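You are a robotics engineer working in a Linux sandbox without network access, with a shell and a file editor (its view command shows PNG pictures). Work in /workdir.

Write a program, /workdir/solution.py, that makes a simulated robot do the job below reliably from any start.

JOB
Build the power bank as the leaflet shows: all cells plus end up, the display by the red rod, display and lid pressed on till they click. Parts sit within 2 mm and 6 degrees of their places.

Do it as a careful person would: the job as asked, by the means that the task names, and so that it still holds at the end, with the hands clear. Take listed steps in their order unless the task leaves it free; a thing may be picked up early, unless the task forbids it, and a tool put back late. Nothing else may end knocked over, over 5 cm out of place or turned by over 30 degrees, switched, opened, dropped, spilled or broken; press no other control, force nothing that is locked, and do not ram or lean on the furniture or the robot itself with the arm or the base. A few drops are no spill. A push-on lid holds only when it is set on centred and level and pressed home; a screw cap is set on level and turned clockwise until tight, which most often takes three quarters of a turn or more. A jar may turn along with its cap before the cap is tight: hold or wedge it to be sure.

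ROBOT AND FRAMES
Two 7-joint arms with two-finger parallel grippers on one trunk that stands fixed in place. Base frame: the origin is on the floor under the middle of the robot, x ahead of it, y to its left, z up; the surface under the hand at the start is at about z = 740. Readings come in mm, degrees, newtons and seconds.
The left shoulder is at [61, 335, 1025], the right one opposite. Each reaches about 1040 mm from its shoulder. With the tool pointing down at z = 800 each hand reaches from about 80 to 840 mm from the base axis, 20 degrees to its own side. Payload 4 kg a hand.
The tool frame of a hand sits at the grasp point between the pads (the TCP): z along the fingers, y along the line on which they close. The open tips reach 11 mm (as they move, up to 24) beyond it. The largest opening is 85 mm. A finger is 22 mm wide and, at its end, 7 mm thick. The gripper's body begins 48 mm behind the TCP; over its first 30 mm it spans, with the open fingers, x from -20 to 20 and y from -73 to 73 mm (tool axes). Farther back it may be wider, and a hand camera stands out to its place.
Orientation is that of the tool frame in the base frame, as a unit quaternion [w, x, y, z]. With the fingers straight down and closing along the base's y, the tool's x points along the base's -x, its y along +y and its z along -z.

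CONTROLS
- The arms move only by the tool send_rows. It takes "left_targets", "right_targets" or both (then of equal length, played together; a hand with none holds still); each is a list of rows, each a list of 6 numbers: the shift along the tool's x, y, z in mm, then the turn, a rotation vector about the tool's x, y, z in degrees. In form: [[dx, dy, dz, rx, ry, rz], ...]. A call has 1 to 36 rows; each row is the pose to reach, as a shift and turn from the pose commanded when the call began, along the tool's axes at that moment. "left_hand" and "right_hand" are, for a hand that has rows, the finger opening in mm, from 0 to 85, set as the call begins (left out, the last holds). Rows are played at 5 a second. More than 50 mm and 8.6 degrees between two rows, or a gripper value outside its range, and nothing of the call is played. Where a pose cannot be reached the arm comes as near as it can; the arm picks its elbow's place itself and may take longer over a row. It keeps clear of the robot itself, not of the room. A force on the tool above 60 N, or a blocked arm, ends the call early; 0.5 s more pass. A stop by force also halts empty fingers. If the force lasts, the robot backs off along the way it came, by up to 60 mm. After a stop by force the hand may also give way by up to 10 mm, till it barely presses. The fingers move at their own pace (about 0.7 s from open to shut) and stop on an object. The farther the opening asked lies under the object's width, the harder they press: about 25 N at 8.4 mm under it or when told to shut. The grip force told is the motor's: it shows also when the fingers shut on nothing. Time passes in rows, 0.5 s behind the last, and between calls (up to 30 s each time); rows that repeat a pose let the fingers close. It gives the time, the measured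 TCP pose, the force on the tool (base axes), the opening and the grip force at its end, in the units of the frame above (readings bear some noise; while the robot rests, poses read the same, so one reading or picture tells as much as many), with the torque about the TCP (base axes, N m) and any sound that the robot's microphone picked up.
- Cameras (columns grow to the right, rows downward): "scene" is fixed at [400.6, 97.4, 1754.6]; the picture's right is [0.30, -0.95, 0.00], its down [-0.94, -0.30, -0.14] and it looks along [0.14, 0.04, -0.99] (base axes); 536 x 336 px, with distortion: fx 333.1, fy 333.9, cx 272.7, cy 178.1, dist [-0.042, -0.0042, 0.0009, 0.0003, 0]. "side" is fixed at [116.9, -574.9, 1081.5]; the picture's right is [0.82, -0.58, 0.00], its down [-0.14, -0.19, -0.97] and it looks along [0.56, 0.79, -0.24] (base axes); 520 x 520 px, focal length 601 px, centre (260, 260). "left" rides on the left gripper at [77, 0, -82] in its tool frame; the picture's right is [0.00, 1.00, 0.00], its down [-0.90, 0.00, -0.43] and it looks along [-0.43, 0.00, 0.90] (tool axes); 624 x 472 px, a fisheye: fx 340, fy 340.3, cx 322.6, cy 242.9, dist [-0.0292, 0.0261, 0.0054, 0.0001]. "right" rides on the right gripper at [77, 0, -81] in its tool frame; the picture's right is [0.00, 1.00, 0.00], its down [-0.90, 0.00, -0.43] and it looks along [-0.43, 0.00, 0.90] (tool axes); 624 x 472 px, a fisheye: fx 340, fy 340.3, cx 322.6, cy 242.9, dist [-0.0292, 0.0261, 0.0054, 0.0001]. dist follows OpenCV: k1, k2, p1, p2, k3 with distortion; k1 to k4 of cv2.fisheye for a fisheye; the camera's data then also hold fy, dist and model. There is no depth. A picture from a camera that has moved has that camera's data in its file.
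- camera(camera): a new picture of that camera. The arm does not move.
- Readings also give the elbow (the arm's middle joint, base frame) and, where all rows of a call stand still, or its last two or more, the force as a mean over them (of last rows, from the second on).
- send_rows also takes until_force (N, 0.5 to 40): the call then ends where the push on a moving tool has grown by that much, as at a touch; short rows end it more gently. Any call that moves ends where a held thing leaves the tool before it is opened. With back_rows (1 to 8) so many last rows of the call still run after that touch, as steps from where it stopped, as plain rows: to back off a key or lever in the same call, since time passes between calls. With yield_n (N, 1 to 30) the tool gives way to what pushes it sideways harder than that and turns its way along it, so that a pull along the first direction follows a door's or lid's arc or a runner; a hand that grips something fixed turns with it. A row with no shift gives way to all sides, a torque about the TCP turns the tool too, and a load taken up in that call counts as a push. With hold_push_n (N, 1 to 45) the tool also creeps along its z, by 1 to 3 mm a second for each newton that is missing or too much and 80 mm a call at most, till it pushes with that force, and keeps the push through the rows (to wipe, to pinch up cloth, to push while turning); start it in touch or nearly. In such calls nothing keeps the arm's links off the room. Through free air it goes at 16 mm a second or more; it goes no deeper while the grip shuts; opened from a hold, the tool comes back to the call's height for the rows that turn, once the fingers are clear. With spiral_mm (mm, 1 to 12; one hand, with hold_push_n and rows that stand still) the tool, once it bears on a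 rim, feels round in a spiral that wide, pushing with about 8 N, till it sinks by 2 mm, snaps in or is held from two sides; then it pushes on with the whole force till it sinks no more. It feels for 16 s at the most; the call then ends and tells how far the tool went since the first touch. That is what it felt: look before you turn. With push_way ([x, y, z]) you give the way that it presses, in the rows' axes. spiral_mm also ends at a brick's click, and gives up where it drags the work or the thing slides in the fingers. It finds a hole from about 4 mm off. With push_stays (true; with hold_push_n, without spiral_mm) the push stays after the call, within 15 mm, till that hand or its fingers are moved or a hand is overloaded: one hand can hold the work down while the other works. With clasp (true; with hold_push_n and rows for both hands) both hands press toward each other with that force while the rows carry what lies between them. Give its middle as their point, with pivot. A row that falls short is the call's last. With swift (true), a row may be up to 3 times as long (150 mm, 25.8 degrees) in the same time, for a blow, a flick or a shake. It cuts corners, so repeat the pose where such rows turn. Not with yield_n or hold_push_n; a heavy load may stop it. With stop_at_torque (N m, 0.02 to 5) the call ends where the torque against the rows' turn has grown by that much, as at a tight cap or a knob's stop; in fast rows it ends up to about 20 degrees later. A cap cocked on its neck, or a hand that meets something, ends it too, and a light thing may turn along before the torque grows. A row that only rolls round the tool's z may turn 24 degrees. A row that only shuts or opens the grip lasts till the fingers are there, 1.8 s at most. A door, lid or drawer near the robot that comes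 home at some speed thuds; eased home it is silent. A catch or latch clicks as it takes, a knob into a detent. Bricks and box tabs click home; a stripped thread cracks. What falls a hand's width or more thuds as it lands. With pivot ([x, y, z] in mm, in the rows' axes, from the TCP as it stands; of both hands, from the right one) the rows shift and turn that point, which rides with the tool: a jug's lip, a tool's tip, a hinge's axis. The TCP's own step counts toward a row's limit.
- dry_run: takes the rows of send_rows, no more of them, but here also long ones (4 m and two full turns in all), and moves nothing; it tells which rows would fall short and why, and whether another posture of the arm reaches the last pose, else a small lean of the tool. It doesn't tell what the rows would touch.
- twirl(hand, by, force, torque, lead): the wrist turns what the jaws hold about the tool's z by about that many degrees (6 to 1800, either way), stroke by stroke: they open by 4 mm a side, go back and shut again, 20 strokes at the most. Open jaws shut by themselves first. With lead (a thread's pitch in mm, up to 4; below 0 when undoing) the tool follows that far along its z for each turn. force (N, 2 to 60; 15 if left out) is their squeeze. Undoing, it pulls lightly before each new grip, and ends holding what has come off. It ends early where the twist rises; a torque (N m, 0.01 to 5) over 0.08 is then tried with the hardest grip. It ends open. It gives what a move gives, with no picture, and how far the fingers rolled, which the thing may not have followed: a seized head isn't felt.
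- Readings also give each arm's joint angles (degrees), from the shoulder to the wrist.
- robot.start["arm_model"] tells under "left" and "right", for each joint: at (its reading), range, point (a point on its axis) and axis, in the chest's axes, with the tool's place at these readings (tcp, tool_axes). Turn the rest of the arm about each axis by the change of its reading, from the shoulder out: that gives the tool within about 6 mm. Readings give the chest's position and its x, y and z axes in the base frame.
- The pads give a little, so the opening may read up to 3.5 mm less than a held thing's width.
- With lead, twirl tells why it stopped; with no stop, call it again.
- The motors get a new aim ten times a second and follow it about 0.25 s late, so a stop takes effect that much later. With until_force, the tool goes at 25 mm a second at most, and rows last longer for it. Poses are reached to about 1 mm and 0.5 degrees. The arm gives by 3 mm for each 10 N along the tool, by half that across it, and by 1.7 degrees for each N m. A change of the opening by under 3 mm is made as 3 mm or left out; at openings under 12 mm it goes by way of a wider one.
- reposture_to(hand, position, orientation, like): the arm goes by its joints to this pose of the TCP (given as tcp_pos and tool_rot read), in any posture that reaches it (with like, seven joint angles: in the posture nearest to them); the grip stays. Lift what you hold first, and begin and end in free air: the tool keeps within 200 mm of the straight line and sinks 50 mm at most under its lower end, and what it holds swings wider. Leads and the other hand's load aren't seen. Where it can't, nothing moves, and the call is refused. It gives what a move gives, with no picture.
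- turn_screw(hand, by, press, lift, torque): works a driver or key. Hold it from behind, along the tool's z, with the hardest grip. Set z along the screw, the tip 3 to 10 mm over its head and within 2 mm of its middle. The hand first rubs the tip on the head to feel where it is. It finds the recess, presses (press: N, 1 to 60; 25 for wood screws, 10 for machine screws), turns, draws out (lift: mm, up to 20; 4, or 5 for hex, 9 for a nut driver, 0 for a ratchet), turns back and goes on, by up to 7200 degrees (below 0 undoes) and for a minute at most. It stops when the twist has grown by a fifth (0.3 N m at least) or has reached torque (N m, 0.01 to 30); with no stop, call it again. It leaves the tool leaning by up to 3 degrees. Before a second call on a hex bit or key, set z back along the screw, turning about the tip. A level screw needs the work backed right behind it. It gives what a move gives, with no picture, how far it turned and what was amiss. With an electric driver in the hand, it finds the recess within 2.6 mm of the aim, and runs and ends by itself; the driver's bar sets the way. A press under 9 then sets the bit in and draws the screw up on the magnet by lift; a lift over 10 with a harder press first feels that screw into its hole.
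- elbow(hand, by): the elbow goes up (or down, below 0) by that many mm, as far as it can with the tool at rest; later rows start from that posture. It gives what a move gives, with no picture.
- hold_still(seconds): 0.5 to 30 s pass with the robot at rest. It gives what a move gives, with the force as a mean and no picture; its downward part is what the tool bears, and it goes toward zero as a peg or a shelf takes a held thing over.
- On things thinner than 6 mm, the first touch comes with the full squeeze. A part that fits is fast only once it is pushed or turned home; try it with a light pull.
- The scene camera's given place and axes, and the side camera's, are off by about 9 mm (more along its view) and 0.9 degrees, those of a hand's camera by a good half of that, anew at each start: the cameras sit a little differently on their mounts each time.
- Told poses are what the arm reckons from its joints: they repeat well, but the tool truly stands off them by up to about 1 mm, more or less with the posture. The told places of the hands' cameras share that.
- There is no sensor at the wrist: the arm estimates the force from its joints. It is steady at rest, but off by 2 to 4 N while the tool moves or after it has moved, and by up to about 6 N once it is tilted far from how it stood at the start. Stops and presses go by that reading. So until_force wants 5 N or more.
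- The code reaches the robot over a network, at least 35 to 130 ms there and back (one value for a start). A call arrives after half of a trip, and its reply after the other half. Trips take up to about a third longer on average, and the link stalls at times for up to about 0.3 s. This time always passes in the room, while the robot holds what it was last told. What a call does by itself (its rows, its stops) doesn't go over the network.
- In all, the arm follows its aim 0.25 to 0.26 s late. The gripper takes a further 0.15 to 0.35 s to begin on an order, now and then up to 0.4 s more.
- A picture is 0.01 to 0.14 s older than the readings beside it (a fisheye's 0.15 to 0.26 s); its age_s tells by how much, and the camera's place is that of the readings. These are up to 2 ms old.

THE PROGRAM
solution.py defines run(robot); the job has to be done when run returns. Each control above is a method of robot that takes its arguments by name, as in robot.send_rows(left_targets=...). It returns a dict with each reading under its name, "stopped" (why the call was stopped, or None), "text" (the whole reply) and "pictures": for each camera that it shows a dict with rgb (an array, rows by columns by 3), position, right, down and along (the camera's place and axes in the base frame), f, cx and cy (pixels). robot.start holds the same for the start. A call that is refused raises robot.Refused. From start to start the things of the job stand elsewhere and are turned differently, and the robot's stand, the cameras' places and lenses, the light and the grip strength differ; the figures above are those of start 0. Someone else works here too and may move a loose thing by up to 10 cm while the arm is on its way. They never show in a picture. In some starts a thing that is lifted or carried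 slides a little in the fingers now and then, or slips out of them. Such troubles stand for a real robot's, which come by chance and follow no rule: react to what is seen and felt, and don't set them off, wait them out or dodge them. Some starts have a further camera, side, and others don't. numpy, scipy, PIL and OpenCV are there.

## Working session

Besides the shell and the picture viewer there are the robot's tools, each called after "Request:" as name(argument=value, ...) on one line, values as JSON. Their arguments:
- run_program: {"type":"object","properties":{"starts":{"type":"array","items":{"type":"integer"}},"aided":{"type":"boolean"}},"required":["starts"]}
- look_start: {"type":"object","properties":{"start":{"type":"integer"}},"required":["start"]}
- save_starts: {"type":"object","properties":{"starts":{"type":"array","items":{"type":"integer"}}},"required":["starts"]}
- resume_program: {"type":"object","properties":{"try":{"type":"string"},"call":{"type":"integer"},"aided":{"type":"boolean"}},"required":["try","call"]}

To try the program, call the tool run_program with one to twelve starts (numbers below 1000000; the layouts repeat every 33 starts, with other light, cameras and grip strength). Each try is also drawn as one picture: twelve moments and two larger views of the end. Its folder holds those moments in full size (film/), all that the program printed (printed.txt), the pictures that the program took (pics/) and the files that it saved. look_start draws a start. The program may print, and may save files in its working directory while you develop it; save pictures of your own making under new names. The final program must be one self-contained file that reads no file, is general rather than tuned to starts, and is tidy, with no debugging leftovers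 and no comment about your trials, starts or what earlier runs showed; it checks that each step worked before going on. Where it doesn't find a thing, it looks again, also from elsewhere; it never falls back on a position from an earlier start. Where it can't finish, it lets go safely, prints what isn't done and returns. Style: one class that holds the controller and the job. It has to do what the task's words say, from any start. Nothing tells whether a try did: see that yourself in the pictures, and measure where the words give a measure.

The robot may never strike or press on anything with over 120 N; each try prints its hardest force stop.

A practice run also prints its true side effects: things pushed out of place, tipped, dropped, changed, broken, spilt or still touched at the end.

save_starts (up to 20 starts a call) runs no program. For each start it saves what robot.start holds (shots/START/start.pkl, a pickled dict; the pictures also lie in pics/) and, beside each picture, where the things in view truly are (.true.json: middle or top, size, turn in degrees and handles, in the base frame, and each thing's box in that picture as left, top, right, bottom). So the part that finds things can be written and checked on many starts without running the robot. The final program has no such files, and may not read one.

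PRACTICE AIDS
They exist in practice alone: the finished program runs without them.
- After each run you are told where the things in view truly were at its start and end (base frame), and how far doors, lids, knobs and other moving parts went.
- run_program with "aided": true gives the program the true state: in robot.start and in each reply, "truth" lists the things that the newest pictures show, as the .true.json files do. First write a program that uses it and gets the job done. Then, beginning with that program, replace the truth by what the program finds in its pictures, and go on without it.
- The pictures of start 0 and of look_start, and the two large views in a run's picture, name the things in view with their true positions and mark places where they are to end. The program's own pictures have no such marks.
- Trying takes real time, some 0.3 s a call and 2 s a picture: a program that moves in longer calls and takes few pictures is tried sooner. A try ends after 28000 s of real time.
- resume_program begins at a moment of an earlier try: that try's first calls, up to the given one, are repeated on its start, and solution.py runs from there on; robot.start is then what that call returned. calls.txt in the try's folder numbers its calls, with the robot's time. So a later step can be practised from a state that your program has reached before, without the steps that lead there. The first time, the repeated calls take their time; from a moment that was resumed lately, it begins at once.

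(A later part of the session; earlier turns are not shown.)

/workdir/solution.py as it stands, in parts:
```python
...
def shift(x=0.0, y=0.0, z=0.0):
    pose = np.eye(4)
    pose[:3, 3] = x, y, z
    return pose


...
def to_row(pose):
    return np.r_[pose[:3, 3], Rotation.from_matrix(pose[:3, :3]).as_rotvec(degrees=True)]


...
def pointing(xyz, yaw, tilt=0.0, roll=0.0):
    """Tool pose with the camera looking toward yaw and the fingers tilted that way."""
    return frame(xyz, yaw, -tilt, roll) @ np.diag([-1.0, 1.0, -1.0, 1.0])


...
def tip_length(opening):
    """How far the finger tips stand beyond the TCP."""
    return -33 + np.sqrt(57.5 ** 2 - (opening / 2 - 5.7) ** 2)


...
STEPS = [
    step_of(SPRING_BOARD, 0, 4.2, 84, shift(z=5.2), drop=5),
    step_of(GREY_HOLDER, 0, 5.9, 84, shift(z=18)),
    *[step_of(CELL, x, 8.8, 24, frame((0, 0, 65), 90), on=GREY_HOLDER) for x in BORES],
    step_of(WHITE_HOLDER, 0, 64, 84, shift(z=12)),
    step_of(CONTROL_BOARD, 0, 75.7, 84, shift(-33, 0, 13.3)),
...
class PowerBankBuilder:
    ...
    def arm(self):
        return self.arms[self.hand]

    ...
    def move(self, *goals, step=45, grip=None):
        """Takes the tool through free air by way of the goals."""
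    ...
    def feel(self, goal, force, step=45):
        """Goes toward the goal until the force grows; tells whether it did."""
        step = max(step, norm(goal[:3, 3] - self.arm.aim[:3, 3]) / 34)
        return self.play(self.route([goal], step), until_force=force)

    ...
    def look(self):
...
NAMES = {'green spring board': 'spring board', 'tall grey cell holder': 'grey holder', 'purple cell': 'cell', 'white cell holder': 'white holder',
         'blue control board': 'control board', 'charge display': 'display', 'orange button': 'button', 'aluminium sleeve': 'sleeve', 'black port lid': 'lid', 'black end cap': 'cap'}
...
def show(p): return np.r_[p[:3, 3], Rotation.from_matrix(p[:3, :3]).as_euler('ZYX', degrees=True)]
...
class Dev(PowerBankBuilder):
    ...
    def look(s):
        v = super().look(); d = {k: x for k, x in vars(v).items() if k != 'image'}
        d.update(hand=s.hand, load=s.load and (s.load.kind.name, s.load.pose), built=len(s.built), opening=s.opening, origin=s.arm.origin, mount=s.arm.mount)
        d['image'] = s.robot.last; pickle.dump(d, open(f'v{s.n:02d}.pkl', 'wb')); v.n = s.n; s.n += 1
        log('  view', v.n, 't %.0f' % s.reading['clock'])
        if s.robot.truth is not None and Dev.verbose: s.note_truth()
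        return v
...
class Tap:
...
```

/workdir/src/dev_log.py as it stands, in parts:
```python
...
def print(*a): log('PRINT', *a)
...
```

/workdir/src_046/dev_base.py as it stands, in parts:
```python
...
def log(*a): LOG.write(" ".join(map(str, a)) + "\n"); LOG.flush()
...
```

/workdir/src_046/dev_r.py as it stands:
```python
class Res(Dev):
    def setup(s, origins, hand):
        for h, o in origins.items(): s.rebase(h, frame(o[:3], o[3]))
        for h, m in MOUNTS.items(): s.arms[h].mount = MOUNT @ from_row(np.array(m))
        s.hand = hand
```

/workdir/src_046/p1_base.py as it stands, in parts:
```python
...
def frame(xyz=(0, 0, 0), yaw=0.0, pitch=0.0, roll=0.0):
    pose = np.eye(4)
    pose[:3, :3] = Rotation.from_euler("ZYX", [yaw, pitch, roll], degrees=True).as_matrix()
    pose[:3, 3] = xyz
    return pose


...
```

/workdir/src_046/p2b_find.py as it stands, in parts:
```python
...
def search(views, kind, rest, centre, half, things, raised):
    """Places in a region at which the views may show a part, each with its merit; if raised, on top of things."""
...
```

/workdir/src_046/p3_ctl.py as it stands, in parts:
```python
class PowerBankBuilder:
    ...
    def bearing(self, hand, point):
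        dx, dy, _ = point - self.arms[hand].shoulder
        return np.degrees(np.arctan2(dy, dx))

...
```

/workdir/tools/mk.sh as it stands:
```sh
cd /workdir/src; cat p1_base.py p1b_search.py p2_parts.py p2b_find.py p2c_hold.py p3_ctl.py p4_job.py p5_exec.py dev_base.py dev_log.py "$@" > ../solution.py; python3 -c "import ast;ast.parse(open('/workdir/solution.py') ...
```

View /tmp/a.png

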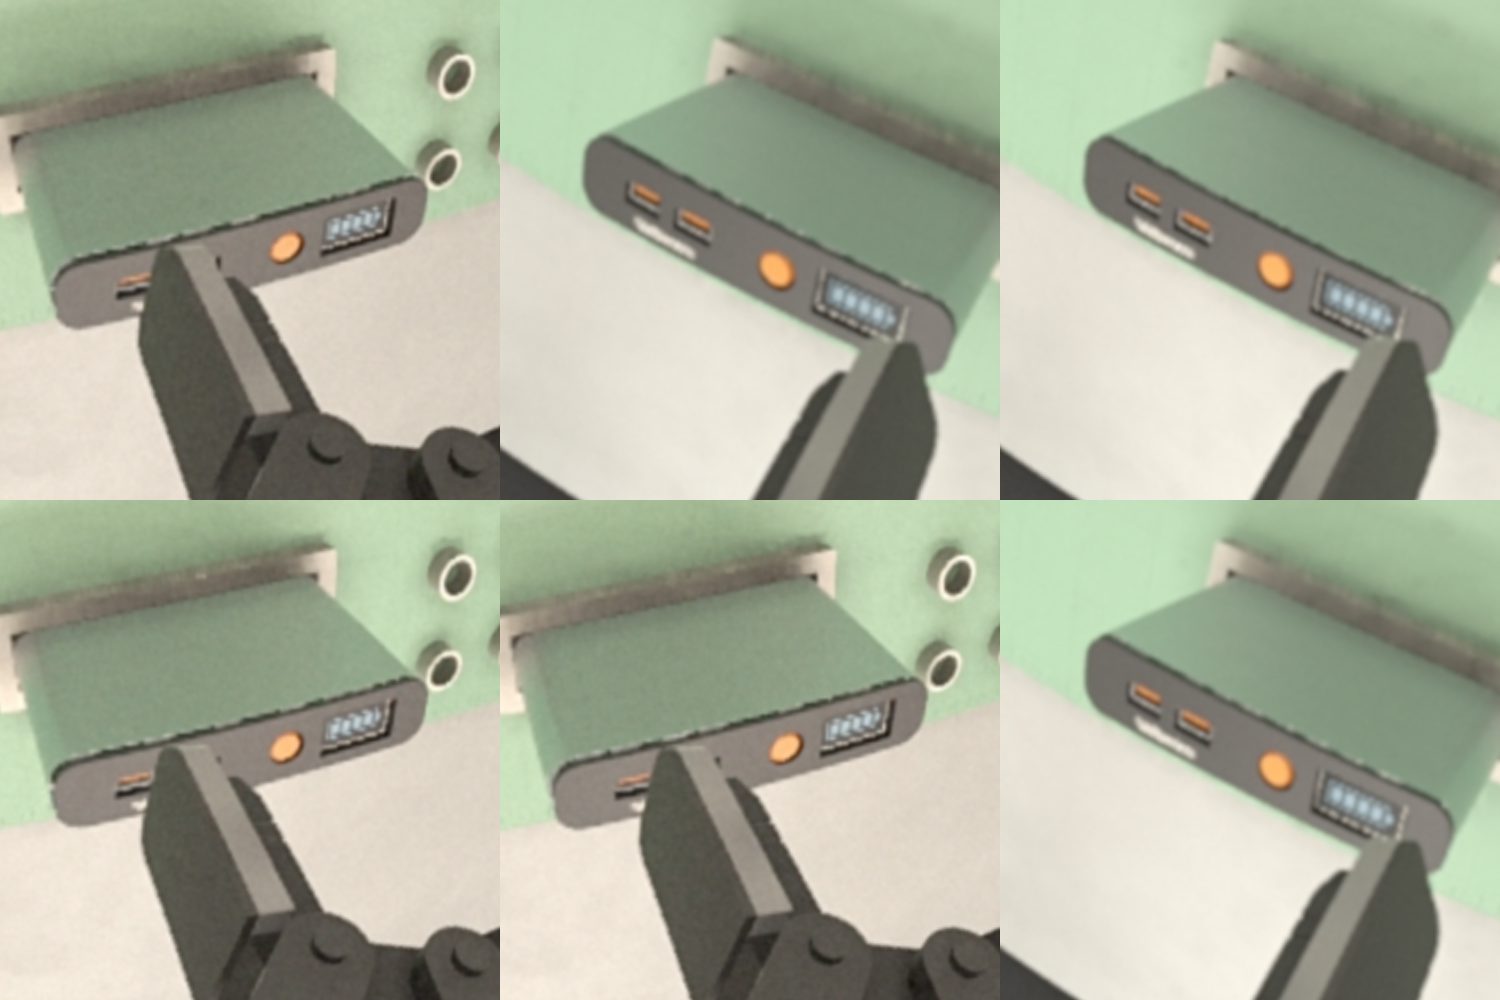

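```bash
cd /workdir/runs; cat > /tmp/pr2.py <<'E'
import re,glob,sys
def nums(s): return [float(x) for x in re.findall(r'-?\d+\.?\d*',s)]
for d in sorted(glob.glob('0[234]*')):
    try: L=open(d+'/log.txt').read().splitlines()
    except Exception: continue
    out=[];cur=None
    for i,l in enumerate(L):
        if l.startswith('PLAN'): cur=l.split()[2]
        if (cur=='lid' or cur is None) and l.startswith('  mv'):
            m=re.search(r'\] (1[0-9]|2[0-9]|3[0-9]) ',l)
            z=nums(l.split('[')[1])[2]
            if (m and z<125) or 'snap' in l: out.append(f"{m.group(1) if m else ''}N:{z:.1f}{'*' if 'snap' in l else ''}")
    if len(out)>1 or out and nums(out[0].split(':')[1])[0]>116: print(d,*out[:14])
E
python3 /tmp/pr2.py | cut -c1-220 | tail -50; grep -n -i "snap" 047_start475/calls.txt | cut -c1-300; grep -n "snap" 047_start475/log.txt | cut -c1-160
```

```text
020_start12 13N:116.6 17N:115.4*
027_start29 13N:116.3 17N:115.4*
030_start32 13N:116.5*
031_start8 13N:116.5 17N:116.5 21N:116.5 24N:116.5
034_start8 10N:116.2 13N:116.5* 15N:116.5 17N:116.5 21N:116.5
036_start349 22N:116.3 24N:114.9*
036_start350 22N:116.9 24N:116.9 22N:115.6*
036_start353 22N:116.5 24N:115.5*
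039_start370 22N:116.7 24N:115.5*
040_start420 22N:116.5 24N:115.2*
040_start428 22N:116.7 24N:116.5 22N:115.5*
041_start432 22N:117.0*
042_start432 22N:117.0 24N:117.0
047_start475 22N:116.9* 24N:116.9 22N:117.0 24N:116.7 22N:116.9 24N:116.7 22N:116.8 24N:116.8 22N:116.8 24N:117.0
542:  mv r call 391 t 749 [ 42.36   0.92 113.41 179.86] e [  0.85   2.75 -27.89] 22 STOP  F [0.6, -2.1, 3.1] o 0.0 snap load None
656:  mv l call 473 t 912 [ -6.81   1.14 116.93   0.27] e [  1.08  -3.16 -29.71] 22 STOP  F [-0.5, 1.0, 2.8] o 0.0 snap load None
```

View /workdir/runs/047_start475/film.png

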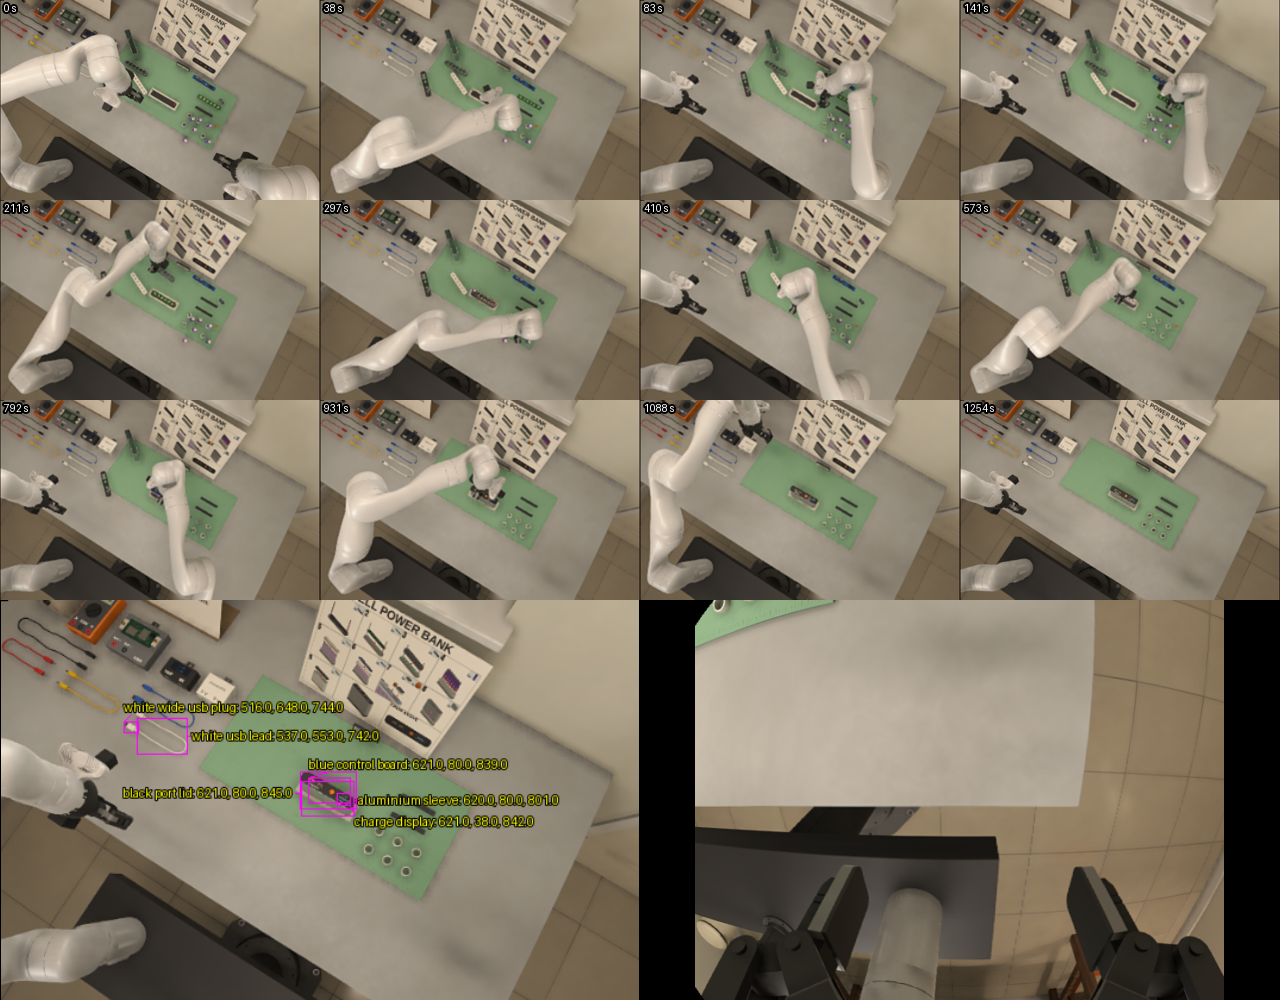

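```bash
cd /workdir/runs; ls -d 04[2-5]*; for d in 04[2-5]*; do echo == $d; grep -v "fit " $d/log.txt | cut -c1-170 | head -40; done; cat ../src/dev_r.py ../src/dev_x.py ../src/dev_base.py; grep CAL 047_start475/log.txt
```

```text
042_start432
043_start432
044_start432
045_start432
== 042_start432
  view 0 t 2018
      T spring board [ 1.03 -0.01  7.02] 0.0 0
      T grey holder [ 0.03  0.99 15.02] 180.0 0
      T cell [-30.97   0.97  42.02] -39.0 0
      T cell [52.03  1.02 42.02] 124.0 0
      T cell [-50.97   0.96  42.02] 150.0 0
      T cell [31.03  1.01 42.02] -55.0 0
      T cell [11.03  1.   42.02] 209.0 0
      T cell [-9.97  0.98 42.02] 212.0 0
      T white holder [ 1.03  0.99 71.02] 180.0 0
      T control board [ 1.03 -0.01 83.02] 0.0 0
      T button [13.03 -0.   88.02] -73.0 0
      T sleeve [ 1.03 -0.01 45.02] 180.0 0
      T display [43.03  0.01 86.02] 1.0 0
      T lid [ 1.03  0.99 89.02] 0.0 0
      T cap [ 1.03 -0.01 39.02] 0.0 0
    A spring board [570. 130. 763.] -90.0 0
    A grey holder [571. 131. 771.] 90.0 0
    A cell [571. 162. 798.] -129.0 0
    A cell [571.  79. 798.] 34.0 0
    A cell [571. 182. 798.] 60.0 0
    A cell [571. 100. 798.] -145.0 0
    A cell [571. 120. 798.] 119.0 0
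    A cell [571. 141. 798.] 122.0 0
    A white holder [571. 130. 827.] 90.0 0
    A control board [570. 130. 839.] -90.0 0
    A button [570. 118. 844.] -163.0 0
    A sleeve [570. 130. 801.] 90.0 0
    A display [570.  88. 842.] -89.0 0
    A lid [571. 130. 845.] -90.0 0
    A cap [570. 130. 795.] -90.0 0
  view 1 t 2023
    A spring board [570. 130. 763.] -90.0 0
    A grey holder [571. 131. 771.] 90.0 0
    A cell [571. 162. 798.] -129.0 0
    A cell [571.  79. 798.] 34.0 0
    A cell [571. 182. 798.] 60.0 0
    A cell [571. 100. 798.] -145.0 0
    A cell [571. 120. 798.] 119.0 0
    A cell [571. 141. 798.] 122.0 0
== 043_start432
  mv l call 2 t 2016 [ -7.57  -0.11 119.62   0.19] e [-0.57  0.11  0.6 ] 9   F [2.6, -0.6, -0.2] o 0.0  load None
  mv l call 3 t 2017 [ -7.27  -0.31 118.82   0.19] e [-0.27  0.31  0.4 ]    F [1.5, -0.8, 0.4] o 0.0  load None
  mv l call 4 t 2019 [ -6.97   0.29 116.92   0.19] e [  0.03  -0.29 -29.7 ] 6 STOP  F [0.8, 0.1, 0.9] o 0.0  load None
  mv l call 5 t 2021 [ -6.87   0.59 116.62   0.19] e [ 0.09 -0.31 -5.7 ]    F [-0.6, 1.4, 9.7] o 0.0  load None
PRESSED [  -6.87    0.59  116.62    0.19    0.08 -179.76] [-0.6, 1.4, 9.7]
  mv l call 6 t 2023 [ -6.97  -0.71 116.42   0.19] e [-0.   -2.01 -5.5 ]    F [2.0, 1.2, 12.9] o 0.0  load None
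RUB (0, -3) [  -6.97   -0.71  116.42    0.19   -0.   -179.35] [2.0, 1.2, 12.9]
  view 0 t 2024
    R {'button': (570.0, 118.0, 843.0, -163.0, 0), 'sleeve': (570.0, 130.0, 801.0, 90.0, 0), 'lid': (570.0, 130.0, 845.0, -90.0, 0), 'cap': (570.0, 130.0, 795.0, -90.0, 0
  mv l call 9 t 2026 [ -7.07  -2.51 117.22   0.11] e [-0.09 -0.2   2.7 ]    F [3.0, 0.1, 2.3] o 0.0  load None
  mv l call 10 t 2026 [ -7.27  -0.51 116.82  -0.29] e [-0.27  0.51  2.4 ]    F [0.3, 0.8, 2.7] o 0.0  load None
  mv l call 11 t 2028 [ -7.17  -0.21 116.82  -0.29] e [ -0.17   0.21 -29.6 ] 8 STOP  F [0.0, 0.6, 0.2] o 0.0  load None
TOUCH (0, -3) 1.60321924470054
  mv l call 12 t 2030 [ -6.97  -0.71 118.72   0.11] e [0.03 0.71 0.5 ]    F [0.5, -0.3, -0.9] o 0.0  load None
  mv l call 13 t 2032 [ -6.67  -0.61 117.02   0.11] e [  0.33   0.61 -29.8 ] 6 STOP  F [-0.1, 0.4, 0.0] o 0.0  load None
  mv l call 14 t 2034 [ -6.67  -0.21 116.82   0.19] e [ 0.01 -0.34 -5.8 ]    F [-1.3, 1.5, 8.7] o 0.0  load None
PRESSED [ -6.67  -0.21 116.82   0.19  -0.08 179.76] [-1.3, 1.5, 8.7]
  mv l call 15 t 2036 [ -6.87   2.29 116.82   0.19] e [-0.19  0.16 -5.8 ]    F [-3.7, 1.3, 13.8] o 0.0  load None
RUB (0, 3) [ -6.87   2.29 116.82   0.19  -0.16 179.68] [-3.7, 1.3, 13.8]
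  view 1 t 2037
    R {'button': (573.0, 118.0, 844.0, -163.0, 2), 'sleeve': (572.0, 130.0, 801.0, 90.0, 2), 'lid': (574.0, 130.0, 845.0, -90.0, 2), 'cap': (572.0, 130.0, 795.0, -90.0, 2
  mv l call 18 t 2038 [ -6.77   1.89 117.12   0.19] e [-0.11  0.47  2.9 ]    F [-1.5, 0.7, 3.6] o 0.0  load None
  mv l call 19 t 2039 [ -6.57  -0.31 116.82  -0.29] e [0.43 0.31 2.4 ]    F [-0.7, 0.7, 3.0] o 0.0  load None
  mv l call 20 t 2041 [ -6.47   0.19 116.92  -0.29] e [  0.53  -0.19 -29.7 ] 8 STOP  F [0.1, -0.2, 0.6] o 0.0  load None
TOUCH (0, 3) 1.7032192447005627
  mv l call 21 t 2042 [ -7.07  -1.01 119.22   0.19] e [-0.07  1.01 -0.  ]    F [0.6, -0.5, -2.2] o 0.0  load None
  mv l call 22 t 2044 [ -7.17  -0.51 117.12   0.19] e [ -0.17   0.51 -29.9 ] 6 STOP  F [-0.4, -0.4, -0.3] o 0.0  load None
  mv l call 23 t 2046 [ -7.27  -0.01 116.82   0.19] e [-0.12 -0.46 -5.7 ]    F [-2.5, -0.2, 8.6] o 0.0  load None
PRESSED [ -7.27  -0.01 116.82   0.19   0.08 179.76] [-2.5, -0.2, 8.6]
SHORT clock: 2048.0
left_tcp_pos: [570.1, 138.3, 872.6]
left_tool_rot: [0.001, 0.708, -0.706, 0.0]
left_wrist_force: [-3.3, -1.6, 13.0]
left_mean force: [-3.29, -1.6, 13.03]
left_torque: [-0.04, 0.2, -0.02]
left_opening: 0.0
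left_grip_force: 34.1
left_joint angles: [14.9, 41.5, -9.8, 79.6, 7.4, 59.6, 63.9]
left_elbow: [330.0, 263.9, 1341.0]
right_tcp_pos: [330.5, -418.0, 1000.3]
== 044_start432
  view 0 t 1991
      T spring board [ 1.03 -0.01  7.02] 0.0 0
      T grey holder [ 0.03  0.99 15.02] 180.0 0
      T cell [-30.97   0.97  42.02] -39.0 0
      T cell [52.03  1.02 42.02] 124.0 0
      T cell [-50.97   0.96  42.02] 150.0 0
      T cell [31.03  1.01 42.02] -55.0 0
      T cell [11.03  1.   42.02] 209.0 0
      T cell [-10.97   0.98  42.02] 212.0 0
      T white holder [ 0.03  0.99 71.02] 180.0 0
      T control board [ 1.03 -0.01 83.02] 0.0 0
      T button [13.03 -0.   88.02] -73.0 0
      T sleeve [ 0.03 -0.01 45.02] 180.0 0
      T display [43.03  0.01 86.02] 0.0 0
      T lid [  0.05 -43.01 106.02] 0.0 0
      T cap [ 1.03 -0.01 39.02] 0.0 0
  HAND lid [ 0.08 -0.22  0.12  0.04  0.11  0.03] 
STACK None [ 0.28 -0.12 88.01  0.04  0.    0.  ]
STACK sleeve [ 0.4   0.52 87.81 -0.34  0.1  -0.16]
STACK control board [ 0.93  0.01 88.1   0.01  0.05 -0.01]
STACK display [ 0.28 -0.12 88.01  0.04  0.    0.  ]
STACK button [ 0.96 -0.41 88.21  0.04  0.02  0.01]
  mv l call 4 t 1994 [   0.23   -0.61  116.42 -179.48] e [-0.01 -0.63 -0.28] 6   F [0.2, -0.6, 1.5] o 29.3  load [ 0.12 -0.61 87.28  0.11 -0.22  0.04]
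  mv l call 5 t 1995 [   0.23   -0.61  116.32 -179.48] e [ 0.3  -1.03 -0.18]    F [0.1, -0.6, 1.3] o 29.3  load [ 0.12 -0.61 87.18  0.11 -0.22  0.04]
  mv l call 6 t 1998 [   0.43   -0.01  112.82 -179.48] e [ 0.1  -0.44 -9.68] 7 STOP  F [0.1, 0.2, 2.7] o 29.3  load [ 0.36 -0.05 83.68  0.11 -0.3  -0.04]
REST (0.3, 0.4) [ 0.36 -0.05 83.68  0.11 -0.3  -0.04]
  mv l call 8 t 2002 [   0.53    0.09  112.62 -179.48] e [-0.3   0.06 -9.48] 7 STOP  F [-0.8, -0.2, 1.2] o 29.3  load [ 0.34 -0.08 83.48  0.11 -0.06 -0.28]
REST (0, 0) [ 0.34 -0.08 83.48  0.11 -0.06 -0.28]
  mv l call 10 t 2005 [   0.33   -0.31  112.62 -179.97] e [-0.1   0.16 -9.48] 7 STOP  F [0.1, -0.9, 1.2] o 29.3  load [ 0.18 -0.35 83.48 -0.38 -0.14 -0.04]
REST (0, -0.5) [ 0.18 -0.35 83.48 -0.38 -0.14 -0.04]
  mv l call 12 t 2008 [   0.33   -0.51  112.72 -179.57] e [-0.11  0.46 -9.58] 7 STOP  F [1.5, -1.1, 0.5] o 29.3  load [ 0.06 -0.51 83.58  0.03  0.11  0.04]
REST (0, -1) [ 0.06 -0.51 83.58  0.03  0.11  0.04]
  mv l call 14 t 2012 [   0.43   -1.21  112.52 -179.57] e [-0.2   0.26 -9.38] 7 STOP  F [1.0, -0.7, 1.4] o 29.3  load [ 0.16 -1.21 83.38  0.03  0.11  0.04]
REST (0, -1.5) [ 0.16 -1.21 83.38  0.03  0.11  0.04]
  mv l call 16 t 2015 [   0.13   -0.81  112.52 -179.57] e [ 0.1  -0.84 -9.38] 7 STOP  F [0.9, -0.9, 1.6] o 29.3  load [-0.14 -0.81 83.38  0.03  0.11  0.04]
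REST (0, 0) [-0.14 -0.81 83.38  0.03  0.11  0.04]
  mv l call 18 t 2019 [   0.23    0.29  112.62 -179.57] e [-0.   -0.24 -9.48] 7 STOP  F [-0.2, -1.0, 1.7] o 29.3  load [ 0.04  0.21 83.48  0.03 -0.06 -0.12]
REST (0, 0.5) [ 0.04  0.21 83.48  0.03 -0.06 -0.12]
  mv l call 20 t 2022 [   0.53    0.59  112.72 -179.57] e [-0.3  -0.44 -9.58] 7 STOP  F [-0.7, -1.6, 1.1] o 29.3  load [ 0.34  0.51 83.58  0.03 -0.06 -0.12]
REST (0, 1) [ 0.34  0.51 83.58  0.03 -0.06 -0.12]
== 045_start432
  view 0 t 1991
  HAND lid [-0.02  0.07  0.02  0.06  0.11  0.02] 
  mv l call 4 t 1995 [   0.63   -0.11  112.62 -179.48] e [ 0.19 -0.25 -0.98] 6   F [0.3, -0.3, 3.7] o 29.3  load [ 0.56 -0.16 83.48  0.1  -0.29 -0.02]
  mv l call 5 t 1996 [   0.53   -0.31  113.22 -179.48] e [ 0.1 -0.2  0.6]    F [1.1, -0.3, 1.0] o 29.3  load [ 0.42 -0.32 84.08  0.1  -0.21  0.06]
  mv l call 6 t 1997 [   0.53   -0.31  113.32 -179.48] e [ 0.07 -0.13  0.3 ]    F [0.8, -0.2, 1.2] o 39.1  load None
  mv l call 8 t 1999 [   0.23   -0.41  163.72 -179.48] e [ 0.45 -0.07  0.05]    F [0.3, -1.8, -2.0] o 39.1  load None
  mv l call 9 t 2005 [ -5.87  -0.11 135.02  -0.05] e [ 1.13  0.11 -0.8 ]    F [1.0, -0.6, -1.0] o 0.0  load None
  mv l call 10 t 2006 [ -6.67  -0.11 134.72   0.19] e [ 0.33  0.11 -0.5 ]    F [0.7, -0.4, -1.2] o 0.0  load None
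  mv l call 11 t 2008 [ -7.27   0.19 120.02   0.19] e [-0.27 -0.19  0.2 ] 9   F [-0.6, 0.0, 1.2] o 0.0  load None
  mv l call 12 t 2010 [ -6.97   0.39 117.02   0.19] e [  0.03  -0.39 -29.8 ] 6 STOP  F [-1.0, 0.5, 1.9] o 0.0  load None
P 1 [ -6.77   0.19 116.92] [-0.2, 0.7, 3.1] None
P 2 [ -6.77   0.29 116.92] [-0.5, 0.7, 4.8] None
P 3 [ -6.67   0.59 116.82] [-0.9, 0.9, 6.4] None
P 4 [ -6.67   0.79 116.72] [-1.7, 0.2, 7.6] None
P 5 [ -6.67   0.59 116.72] [-1.0, -0.6, 8.7] None
P 6 [ -6.67   0.59 116.62] [-1.1, -0.4, 10.0] None
P 7 [ -6.57   0.79 116.62] [-1.4, -0.3, 11.5] None
P 8 [ -6.57   0.79 116.32] [-1.8, -0.1, 13.2] None
P 9 [ -6.47   1.09 116.22] [-2.2, 0.1, 14.7] None
P 10 [ -6.47   1.39 116.02] [-2.7, 0.4, 16.0] None
P 11 [ -6.47   1.19 115.92] [-1.9, 0.6, 16.2] None
P 12 [ -6.67   1.29 115.32] [-3.1, 0.7, 17.3] snap
P 13 [ -6.67   1.09 115.32] [-2.1, 0.7, 19.1] None
P 14 [ -6.67   1.39 115.32] [-3.5, 0.8, 21.0] None
P 15 [ -6.67   1.29 115.22] [-3.2, 1.2, 22.4] None
P 16 [ -6.67   1.29 115.22] [-3.2, 1.2, 22.4] None
  mv l call 30 t 2033 [ -7.07   0.19 115.62   0.19] e [ -0.07  -0.19 -28.4 ] 6 STOP  F [-0.5, -0.8, -0.1] o 0.0  load None
  view 1 t 2036
class Res(Dev):
    def setup(s, origins, hand):
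        for h, o in origins.items(): s.rebase(h, frame(o[:3], o[3]))
        for h, m in MOUNTS.items(): s.arms[h].mount = MOUNT @ from_row(np.array(m))
        s.hand = hand
MOUNTS = {'left': [1.17,-1.6,-5.65,0.09,0.53,0.17], 'right': [-0.58,1.6,-1.4,-0.34,0.17,0]}
def run(robot):
    s = Res(Tap(robot)); s.setup({'left': [570.01,131.03,755.98,-90.03], 'right': [571.04,130.4,757.39,-90.02]}, 'left')
    Dev.verbose = False
    s.built = STEPS[:13]
    try:
        step = STEPS[13]
        hold = [h for h in holds('lid', True) if h.name == (0, 0, 0, 0) or h.name == (0, 0, 0, 180)]
        at = frame((-0.2, -43.19, 100.96), 0.08)
        hold = min(hold, key=lambda h: abs(wrap(heading(at @ h.tool) - heading(s.tool))))
        s.load = SimpleNamespace(kind=LID, hold=hold, pose=inv(s.tool) @ at)
        view = s.look(); s.check_load(view)
        seat = shift(0.6, 0.1) @ step.pose
        s.move(s.carrying(shift(z=11) @ seat), step=13)
        s.feel(s.carrying(shift(z=0.5) @ seat), 6, 1.5)
        s.move(shift(z=1.2) @ s.tool); s.let_go()
        top = step.pose @ step.touch
        tool = min((pointing(top[:3, 3], heading(top) + turn) @ shift(z=-tip_length(0)) for turn in (0, 180)), key=lambda tool: abs(s.twist(s.hand, tool) - 180))
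        s.travel(s.raised(tool), grip=0); s.feel(shift(z=5) @ tool, 9)
        s.feel(shift(z=-28) @ tool, 6, 1)
        at = s.tool
        for k in range(1, 17):
            p = shift(z=-k) @ at
            s.reading = s.robot.send_rows(left_targets=[to_row(inv(s.arm.aim) @ p).tolist()] * 3); s.arm.aim = p
            log('P', k, show(s.tool)[:3], s.reading['left_wrist_force'], s.reading.get('heard'))
        s.reading = s.robot.send_rows(left_targets=[to_row(inv(s.arm.aim) @ shift(z=4) @ at).tolist()] * 3); s.arm.aim = shift(z=4) @ at
        s.feel(shift(z=-28) @ tool, 6, 1)
        s.move(s.raised(shift(z=50) @ s.arm.aim), grip=85); s.look()
    except Exception:
        import traceback; log(traceback.format_exc())


import pickle, time
np.set_printoptions(precision=2, suppress=True, linewidth=200)
NAMES = {'green spring board': 'spring board', 'tall grey cell holder': 'grey holder', 'purple cell': 'cell', 'white cell holder': 'white holder',
         'blue control board': 'control board', 'charge display': 'display', 'orange button': 'button', 'aluminium sleeve': 'sleeve', 'black port lid': 'lid', 'black end cap': 'cap'}
LOG = open('log.txt', 'w')
def log(*a): LOG.write(" ".join(map(str, a)) + "\n"); LOG.flush()
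import warnings; warnings.filterwarnings("ignore", "Gimbal")
def show(p): return np.r_[p[:3, 3], Rotation.from_matrix(p[:3, :3]).as_euler('ZYX', degrees=True)]
CAL left [620.45  80.6  756.17 -90.11   0.     0.  ] [ 0.45 -1.91  0.64 -0.87  0.15  0.01]
CAL right [620.2   80.56 756.29 -90.02   0.     0.  ] [ 0.31 -2.33  5.68 -0.03  0.11  0.01]
```

```bash
cd /workdir; cat > src/dev_x.py <<'E'
MOUNTS = {'left': [0.45,-1.91,0.64,-0.87,0.15,0.01], 'right': [0.31,-2.33,5.68,-0.03,0.11,0.01]}
def tr(s, tag):
    s.look()
    log('  T', tag, {NAMES[t['name']][:7]: (*map(int, t['centre']), int(t['yaw']), t['tilt']) for t in s.robot.truth or [] if NAMES.get(t['name']) in ('lid', 'sleeve', 'button', 'display', 'control board', 'cap')})
def run(robot):
    s = Res(Tap(robot)); s.setup({'left': [620.45,80.6,756.17,-90.11], 'right': [620.2,80.56,756.29,-90.02]}, 'left')
    Dev.verbose = False
    s.built = STEPS[:13]
    def go(p, n=3):
        s.reading = s.robot.send_rows(left_targets=[to_row(inv(s.arm.aim) @ p).tolist()] * n); s.arm.aim = p
    def press(x, depth=16):
        tool = pointing((x, 0, 91), 180) @ shift(z=-tip_length(0))
        s.move(shift(z=8) @ tool, grip=0)
        s.feel(shift(z=-28) @ tool, 6, 1)
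        at = s.tool
        for k in range(1, depth + 1):
            go(shift(0, -0.08 * k, -k) @ at)
            log('P', x, k, show(s.tool)[:3], s.reading['left_wrist_force'], s.reading.get('heard'))
            if k == depth: tr(s, 'pressed')
        go(shift(z=4) @ at); tr(s, 'released')
        s.feel(shift(z=-28) @ tool, 6, 1); log('H', s.tool[2, 3] - tool[2, 3])
        s.move(shift(z=8) @ tool)
    try:
        tr(s, 'start')
        press(-7); press(-62, 13); press(64, 13)
        tool = pointing((0, 0, 89.3), 180) @ shift(z=-tip_length(29))
        s.move(shift(z=15) @ tool, grip=43); s.move(tool, step=3); s.move(grip=27); s.move(grip=0)
        for k in range(1, 9):
            go(shift(z=k) @ tool); log('PULL', k, show(s.tool)[:3], s.reading['left_wrist_force'], s.opening, s.reading.get('heard'))
        tr(s, 'pulled')
    except Exception:
        import traceback; log(traceback.format_exc())
E
cp solution.py /tmp/sol047.py; bash tools/mk.sh dev_r.py dev_x.py; sed -n 470,474p runs/047_start475/calls.txt | cut -c1-150
```

```text
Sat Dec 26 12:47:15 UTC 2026
470 904.6 s send_rows
471 905.6 s send_rows
472 906.8 s send_rows
473 911.8 s send_rows
474 916.5 s send_rows
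```

Request:
resume_program(try="047_start475", call=472, aided=true)

```text
start 475: the program ran to its end; ended at 1012 s after 85 calls; force stops 0; side effects: none; picture: runs/048_start475/film.png
truly, at the start (base frame, mm): green spring board middle [730.0, -135.0, 755.0], turned -90.0 degrees; tall grey cell holder middle [690.0, 295.0, 755.0], turned -90.0 degrees; purple cell middle [491.0, -121.0, 772.0], turned 47.0 degrees; purple cell middle [560.0, -135.0, 778.0], turned -90.0 degrees; purple cell middle [545.0, -223.0, 778.0], turned 161.0 degrees; purple cell middle [601.0, -100.0, 778.0], turned 11.0 degrees; purple cell middle [615.0, -135.0, 778.0], turned -90.0 degrees; purple cell middle [615.0, -190.0, 778.0], turned -90.0 degrees; white cell holder middle [625.0, 236.0, 752.0], turned -115.0 degrees; blue control board middle [811.0, -61.0, 753.0], turned -92.0 degrees; orange button middle [640.0, -230.0, 751.0], turned 7.0 degrees; aluminium sleeve middle [778.0, 370.0, 790.0], turned 51.0 degrees; charge display middle [768.0, -190.0, 750.0], turned -118.0 degrees; black port lid middle [533.0, 387.0, 750.0], turned 47.0 degrees; black end cap middle [620.0, 80.0, 795.0], turned -90.0 degrees; green job board middle [675.0, 80.0, 759.0], turned -90.0 degrees
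truly, at the end (base frame, mm): green spring board middle [621.0, 80.0, 763.0], turned -90.0 degrees; tall grey cell holder middle [621.0, 81.0, 771.0], turned 90.0 degrees; purple cell middle [621.0, 90.0, 798.0], turned -164.0 degrees; purple cell middle [621.0, 111.0, 798.0], turned 60.0 degrees; purple cell middle [621.0, 49.0, 798.0], turned -49.0 degrees; purple cell middle [621.0, 132.0, 798.0], turned -154.0 degrees; purple cell middle [621.0, 29.0, 798.0], turned 60.0 degrees; purple cell middle [621.0, 70.0, 798.0], turned 60.0 degrees; white cell holder middle [621.0, 80.0, 827.0], turned -90.0 degrees; blue control board middle [620.0, 80.0, 839.0], turned -90.0 degrees; orange button middle [620.0, 69.0, 844.0], turned 158.0 degrees; aluminium sleeve middle [620.0, 80.0, 801.0], turned 90.0 degrees; charge display middle [621.0, 38.0, 842.0], turned -90.0 degrees; black port lid middle [620.0, 80.0, 843.0], turned -90.0 degrees; black end cap middle [620.0, 80.0, 795.0], turned -90.0 degrees; green job board middle [675.0, 80.0, 759.0], turned -90.0 degrees
```

```bash
cd /workdir; grep -v "^  mv\|  view" runs/048_start475/log.txt | cut -c1-250
```

```text
  T start {'control': (621, 81, 839, -90, 0), 'button': (621, 69, 844, 157, 0), 'sleeve': (620, 81, 801, 90, 0), 'display': (621, 39, 842, -90, 0), 'lid': (620, 81, 845, -90, 0), 'cap': (620, 81, 795, -90, 0)}
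P -7 1 [ -6.1    0.24 116.83] [0.6, 1.3, 3.0] None
P -7 2 [ -6.1    0.34 116.73] [0.2, 1.4, 4.6] None
P -7 3 [ -6.2    0.24 116.63] [0.5, 0.7, 5.7] None
P -7 4 [ -6.2    0.34 116.63] [0.1, 0.8, 7.2] None
P -7 5 [ -6.1    0.44 116.53] [0.5, 0.8, 8.7] None
P -7 6 [ -6.     0.34 116.53] [0.9, 1.3, 9.9] None
P -7 7 [ -6.     0.34 116.43] [0.8, 1.6, 11.2] None
P -7 8 [ -5.8    0.54 116.43] [0.4, 1.8, 12.7] None
P -7 9 [ -5.6    0.84 116.33] [-0.2, 1.9, 14.0] None
P -7 10 [ -5.6    0.74 116.23] [0.2, 1.4, 15.3] None
P -7 11 [ -5.6    0.74 116.13] [0.0, 1.5, 16.7] None
P -7 12 [ -5.7    0.64 115.73] [-0.3, 2.0, 17.5] None
P -7 13 [ -5.7    0.34 115.23] [-1.1, 1.8, 17.7] snap
P -7 14 [ -5.6    0.34 115.23] [-1.3, 2.0, 19.6] None
P -7 15 [ -5.6    0.44 115.23] [-1.7, 2.2, 21.2] None
P -7 16 [ -5.5    0.44 115.23] [-1.5, 2.0, 21.3] None
  T pressed {'control': (621, 81, 839, -90, 0), 'button': (622, 69, 843, 157, 0), 'sleeve': (621, 80, 801, 90, 0), 'display': (621, 39, 842, -90, 0), 'lid': (621, 80, 843, -90, 0), 'cap': (621, 80, 795, -90, 0)}
  T released {'control': (621, 81, 839, -90, 0), 'button': (621, 69, 844, 157, 0), 'sleeve': (620, 80, 801, 90, 0), 'display': (621, 39, 842, -90, 0), 'lid': (620, 80, 843, -90, 0), 'cap': (620, 80, 795, -90, 0)}
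H 0.5132192447007355
P -62 1 [-62.4    0.23 115.53] [1.8, 1.1, 3.0] None
P -62 2 [-62.4    0.23 115.43] [1.7, 1.4, 4.7] None
P -62 3 [-62.4    0.33 115.43] [1.3, 1.5, 6.1] None
P -62 4 [-62.4    0.23 115.33] [1.6, 2.2, 7.5] None
P -62 5 [-62.4    0.03 115.33] [2.0, 1.5, 8.3] None
P -62 6 [-62.4    0.13 115.23] [1.6, 1.8, 9.9] None
P -62 7 [-62.4    0.23 115.23] [1.1, 1.8, 11.2] None
P -62 8 [-62.5    0.33 115.13] [0.8, 2.1, 12.7] None
P -62 9 [-62.4    0.63 114.93] [0.4, 2.3, 14.0] None
P -62 10 [-62.4    0.93 114.93] [-0.1, 2.6, 15.6] None
P -62 11 [-62.4    0.73 114.93] [0.1, 3.1, 17.0] None
P -62 12 [-62.4    0.83 114.83] [-0.1, 3.2, 18.4] None
P -62 13 [-62.4    0.93 114.83] [-0.4, 3.6, 19.8] None
  T pressed {'control': (622, 81, 839, -90, 1), 'button': (622, 69, 843, 157, 1), 'sleeve': (621, 80, 801, 90, 1), 'display': (622, 39, 842, -90, 1), 'lid': (621, 80, 843, -90, 1), 'cap': (621, 80, 795, -90, 1)}
  T released {'control': (621, 80, 839, -90, 0), 'button': (621, 69, 844, 157, 0), 'sleeve': (620, 80, 801, 90, 0), 'display': (621, 38, 842, -90, 0), 'lid': (620, 80, 843, -90, 0), 'cap': (620, 80, 795, -90, 0)}
H 0.4132192447007128
P 64 1 [ 63.5    0.87 115.63] [1.1, -0.4, 2.0] None
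P 64 2 [ 63.6    0.97 115.53] [0.8, -0.4, 3.3] None
P 64 3 [ 63.6    0.77 115.43] [1.1, 0.2, 4.6] None
P 64 4 [ 63.6    1.07 115.43] [0.2, -0.1, 5.9] None
P 64 5 [ 63.6    0.67 115.43] [1.3, -0.9, 6.6] None
P 64 6 [ 63.6    0.87 115.33] [0.9, 0.2, 8.1] None
P 64 7 [ 63.6    0.77 115.33] [1.0, -0.5, 9.2] None
P 64 8 [ 63.6    0.87 115.23] [0.8, -0.5, 10.2] None
P 64 9 [ 63.7    0.77 115.03] [0.5, -0.1, 11.6] None
P 64 10 [ 63.8    0.97 115.03] [0.2, 0.1, 12.8] None
P 64 11 [ 63.8    1.17 114.93] [-0.2, 0.4, 14.3] None
P 64 12 [ 63.9    1.07 114.93] [0.0, 1.2, 15.5] None
P 64 13 [ 63.9    1.17 114.83] [-0.3, 1.5, 16.9] None
  T pressed {'control': (621, 80, 839, -90, 0), 'button': (621, 68, 843, 158, 0), 'sleeve': (621, 80, 801, 90, 0), 'display': (621, 38, 842, -90, 0), 'lid': (621, 80, 843, -90, 1), 'cap': (621, 80, 795, -90, 0)}
  T released {'control': (621, 80, 839, -90, 0), 'button': (621, 68, 844, 158, 0), 'sleeve': (621, 80, 801, 90, 0), 'display': (621, 38, 842, -90, 0), 'lid': (620, 80, 843, -90, 0), 'cap': (620, 80, 795, -90, 0)}
H 0.5132192447007355
PULL 1 [  0.4    0.35 116.43] [0.4, -1.0, 4.5] 0.0 None
PULL 2 [  0.3    0.35 116.43] [0.4, -1.0, 4.6] 0.0 None
PULL 3 [  0.4    0.45 116.53] [0.5, -0.5, 3.7] 0.0 None
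PULL 4 [ -0.5   -0.15 116.73] [0.5, -0.9, 1.4] 0.0 None
PULL 5 [ -0.3   -0.25 117.73] [0.9, -0.6, 0.5] 0.0 None
PULL 6 [ -0.2    0.05 119.33] [0.2, -0.5, 0.1] 0.0 None
PULL 7 [ -0.6   -0.15 119.93] [0.1, -0.5, 0.1] 0.0 None
PULL 8 [ -0.5   -0.05 120.93] [0.2, -0.4, -0.1] 0.0 None
  T pulled {'control': (620, 80, 839, -90, 0), 'button': (620, 69, 844, 158, 0), 'sleeve': (620, 80, 801, 90, 0), 'display': (621, 38, 842, -90, 0), 'lid': (620, 80, 843, -90, 0), 'cap': (620, 80, 795, -90, 0)}
```

```bash
cd /workdir; python3 - <<'E'
s=open('src/dev_x.py').read()
a=s.index("        tr(s, 'start')"); b=s.index("    except Exception")
s=s[:a]+'''        top = STEPS[13].pose @ STEPS[13].touch
        tool = pointing(top[:3, 3], 180) @ shift(z=-tip_length(0))
        slant = -2.2 * frame(yaw=s.bearing('left', top[:3, 3]))[:2, 0]
        s.arm.aim = shift(z=5) @ tool
        s.feel(shift(*slant, -28) @ tool, 22, 1); log('ONE', s.tool[2, 3] - tool[2, 3], s.reading['text'])
        tr(s, 'one shot')
        if s.tool[2, 3] - tool[2, 3] > 1:
            press(-7, 20); press(-62, 15); press(64, 15)
'''+s[b:]
open('src/dev_x.py','w').write(s)
E
bash tools/mk.sh dev_r.py dev_x.py
```

```text
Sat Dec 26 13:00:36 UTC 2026
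```

Request:
resume_program(try="047_start475", call=472, aided=true)

```text
start 475: the program ran to its end; ended at 913 s after 3 calls; force stops 0; side effects: pb lid is still touched; picture: runs/049_start475/film.png
truly, at the start (base frame, mm): green spring board middle [730.0, -135.0, 755.0], turned -90.0 degrees; tall grey cell holder middle [690.0, 295.0, 755.0], turned -90.0 degrees; purple cell middle [491.0, -121.0, 772.0], turned 47.0 degrees; purple cell middle [560.0, -135.0, 778.0], turned -90.0 degrees; purple cell middle [545.0, -223.0, 778.0], turned 161.0 degrees; purple cell middle [601.0, -100.0, 778.0], turned 11.0 degrees; purple cell middle [615.0, -135.0, 778.0], turned -90.0 degrees; purple cell middle [615.0, -190.0, 778.0], turned -90.0 degrees; white cell holder middle [625.0, 236.0, 752.0], turned -115.0 degrees; blue control board middle [811.0, -61.0, 753.0], turned -92.0 degrees; orange button middle [640.0, -230.0, 751.0], turned 7.0 degrees; aluminium sleeve middle [778.0, 370.0, 790.0], turned 51.0 degrees; charge display middle [768.0, -190.0, 750.0], turned -118.0 degrees; black port lid middle [533.0, 387.0, 750.0], turned 47.0 degrees; black end cap middle [620.0, 80.0, 795.0], turned -90.0 degrees; green job board middle [675.0, 80.0, 759.0], turned -90.0 degrees
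truly, at the end (base frame, mm): blue control board middle [621.0, 81.0, 839.0], turned -90.0 degrees; orange button middle [621.0, 69.0, 844.0], turned 157.0 degrees; aluminium sleeve middle [620.0, 81.0, 801.0], turned 90.0 degrees; charge display middle [621.0, 39.0, 842.0], turned -90.0 degrees; black port lid middle [620.0, 80.0, 843.0], turned -90.0 degrees; black end cap middle [620.0, 80.0, 795.0], turned -90.0 degrees; green job board middle [675.0, 80.0, 759.0], turned -90.0 degrees; power bank leaflet middle [959.0, 110.0, 873.0], turned -92.0 degrees
```

```bash
cd /workdir; cat runs/049_start475/log.txt | grep -v "  view" | cut -c1-250 | head -30; python3 - <<'E'
s=open('src/dev_x.py').read()
a=s.index("        top = STEPS[13]"); b=s.index("    except Exception")
s=s[:a]+'''        log(s.reading['text']); tr(s, 'start')
        press(-7, 19); press(-62, 15); press(64, 15)
        tool = pointing((0, 0, 88.9), 180) @ shift(z=-tip_length(29))
        s.move(shift(z=15) @ tool, grip=43); s.move(tool, step=3); s.move(grip=27); s.move(grip=0)
        for k in range(1, 12):
            go(shift(z=k) @ tool); log('PULL', k, show(s.tool)[:3], s.reading['left_wrist_force'], s.opening, s.reading.get('heard'))
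        tr(s, 'pulled')
'''+s[b:]
open('src/dev_x.py','w').write(s)
E
bash tools/mk.sh dev_r.py dev_x.py
```

```text
  mv l call 1 t 912 [ -7.3    0.94 115.63   0.27] e [  0.58  -2.95 -28.41] 22 STOP  F [-0.7, -0.4, 2.2] o 0.0 snap load None
ONE 0.4132192447007128 clock: 912.0
left_tcp_pos: [621.4, 87.9, 871.8]
left_tool_rot: [-0.001, 0.708, -0.706, 0.001]
left_wrist_force: [-0.7, -0.4, 2.2]
left_torque: [0.08, 0.12, 0.04]
left_opening: 0.0
left_grip_force: 16.6
left_joint angles: [11.4, 52.4, -27.3, 61.9, 22.8, 70.4, 53.1]
left_elbow: [386.0, 269.9, 1283.9]
right_tcp_pos: [331.2, -418.3, 1001.1]
right_tool_rot: [0.001, 1.0, 0.003, -0.002]
right_wrist_force: [1.1, 0.0, 1.9]
right_torque: [-0.09, -0.02, 0.04]
right_opening: 85.1
right_grip_force: 0.0
right_joint angles: [-17.7, 0.3, 0.5, 115.1, 0.2, 64.7, 18.4]
right_elbow: [60.9, -336.0, 1446.1]
left joints allow a turn about the tool's z of: [140.0, -260.0]
chest position: [-0.3, -0.1, 1025.1]
chest axes: [[1.0, 0.0, 0.0001], [0.0, 1.0, 0.0], [-0.0001, 0.0, 1.0]]
heard: snap
stopped in row 23 (left hand): the force on the tool changed by as much as was asked; the commanded pose now lies on the row's line, as far along as the tool got
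  T one shot {'control': (621, 81, 839, -90, 0), 'button': (621, 69, 844, 157, 0), 'sleeve': (620, 81, 801, 90, 0), 'display': (621, 39, 842, -90, 0), 'lid': (620, 80, 843, -90, 0), 'cap': (620, 80, 795, -90, 0)}
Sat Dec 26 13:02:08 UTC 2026
```

Request:
resume_program(try="047_start475", call=473, aided=true)

```text
start 475: the program ran to its end; ended at 1027 s after 95 calls; force stops 0; side effects: pb lid is still touched; picture: runs/050_start475/film.png
truly, at the start (base frame, mm): green spring board middle [730.0, -135.0, 755.0], turned -90.0 degrees; tall grey cell holder middle [690.0, 295.0, 755.0], turned -90.0 degrees; purple cell middle [491.0, -121.0, 772.0], turned 47.0 degrees; purple cell middle [560.0, -135.0, 778.0], turned -90.0 degrees; purple cell middle [545.0, -223.0, 778.0], turned 161.0 degrees; purple cell middle [601.0, -100.0, 778.0], turned 11.0 degrees; purple cell middle [615.0, -135.0, 778.0], turned -90.0 degrees; purple cell middle [615.0, -190.0, 778.0], turned -90.0 degrees; white cell holder middle [625.0, 236.0, 752.0], turned -115.0 degrees; blue control board middle [811.0, -61.0, 753.0], turned -92.0 degrees; orange button middle [640.0, -230.0, 751.0], turned 7.0 degrees; aluminium sleeve middle [778.0, 370.0, 790.0], turned 51.0 degrees; charge display middle [768.0, -190.0, 750.0], turned -118.0 degrees; black port lid middle [533.0, 387.0, 750.0], turned 47.0 degrees; black end cap middle [620.0, 80.0, 795.0], turned -90.0 degrees; green job board middle [675.0, 80.0, 759.0], turned -90.0 degrees
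truly, at the end (base frame, mm): blue control board middle [620.0, 81.0, 849.0], turned -90.0 degrees; orange button middle [621.0, 69.0, 854.0], turned 157.0 degrees; aluminium sleeve middle [620.0, 81.0, 811.0], turned 90.0 degrees; charge display middle [620.0, 39.0, 852.0], turned -90.0 degrees; black port lid middle [620.0, 80.0, 855.0], turned -90.0 degrees; black end cap middle [620.0, 80.0, 805.0], turned -90.0 degrees; green job board middle [675.0, 80.0, 759.0], turned -90.0 degrees; power bank leaflet middle [959.0, 110.0, 873.0], turned -92.0 degrees
```

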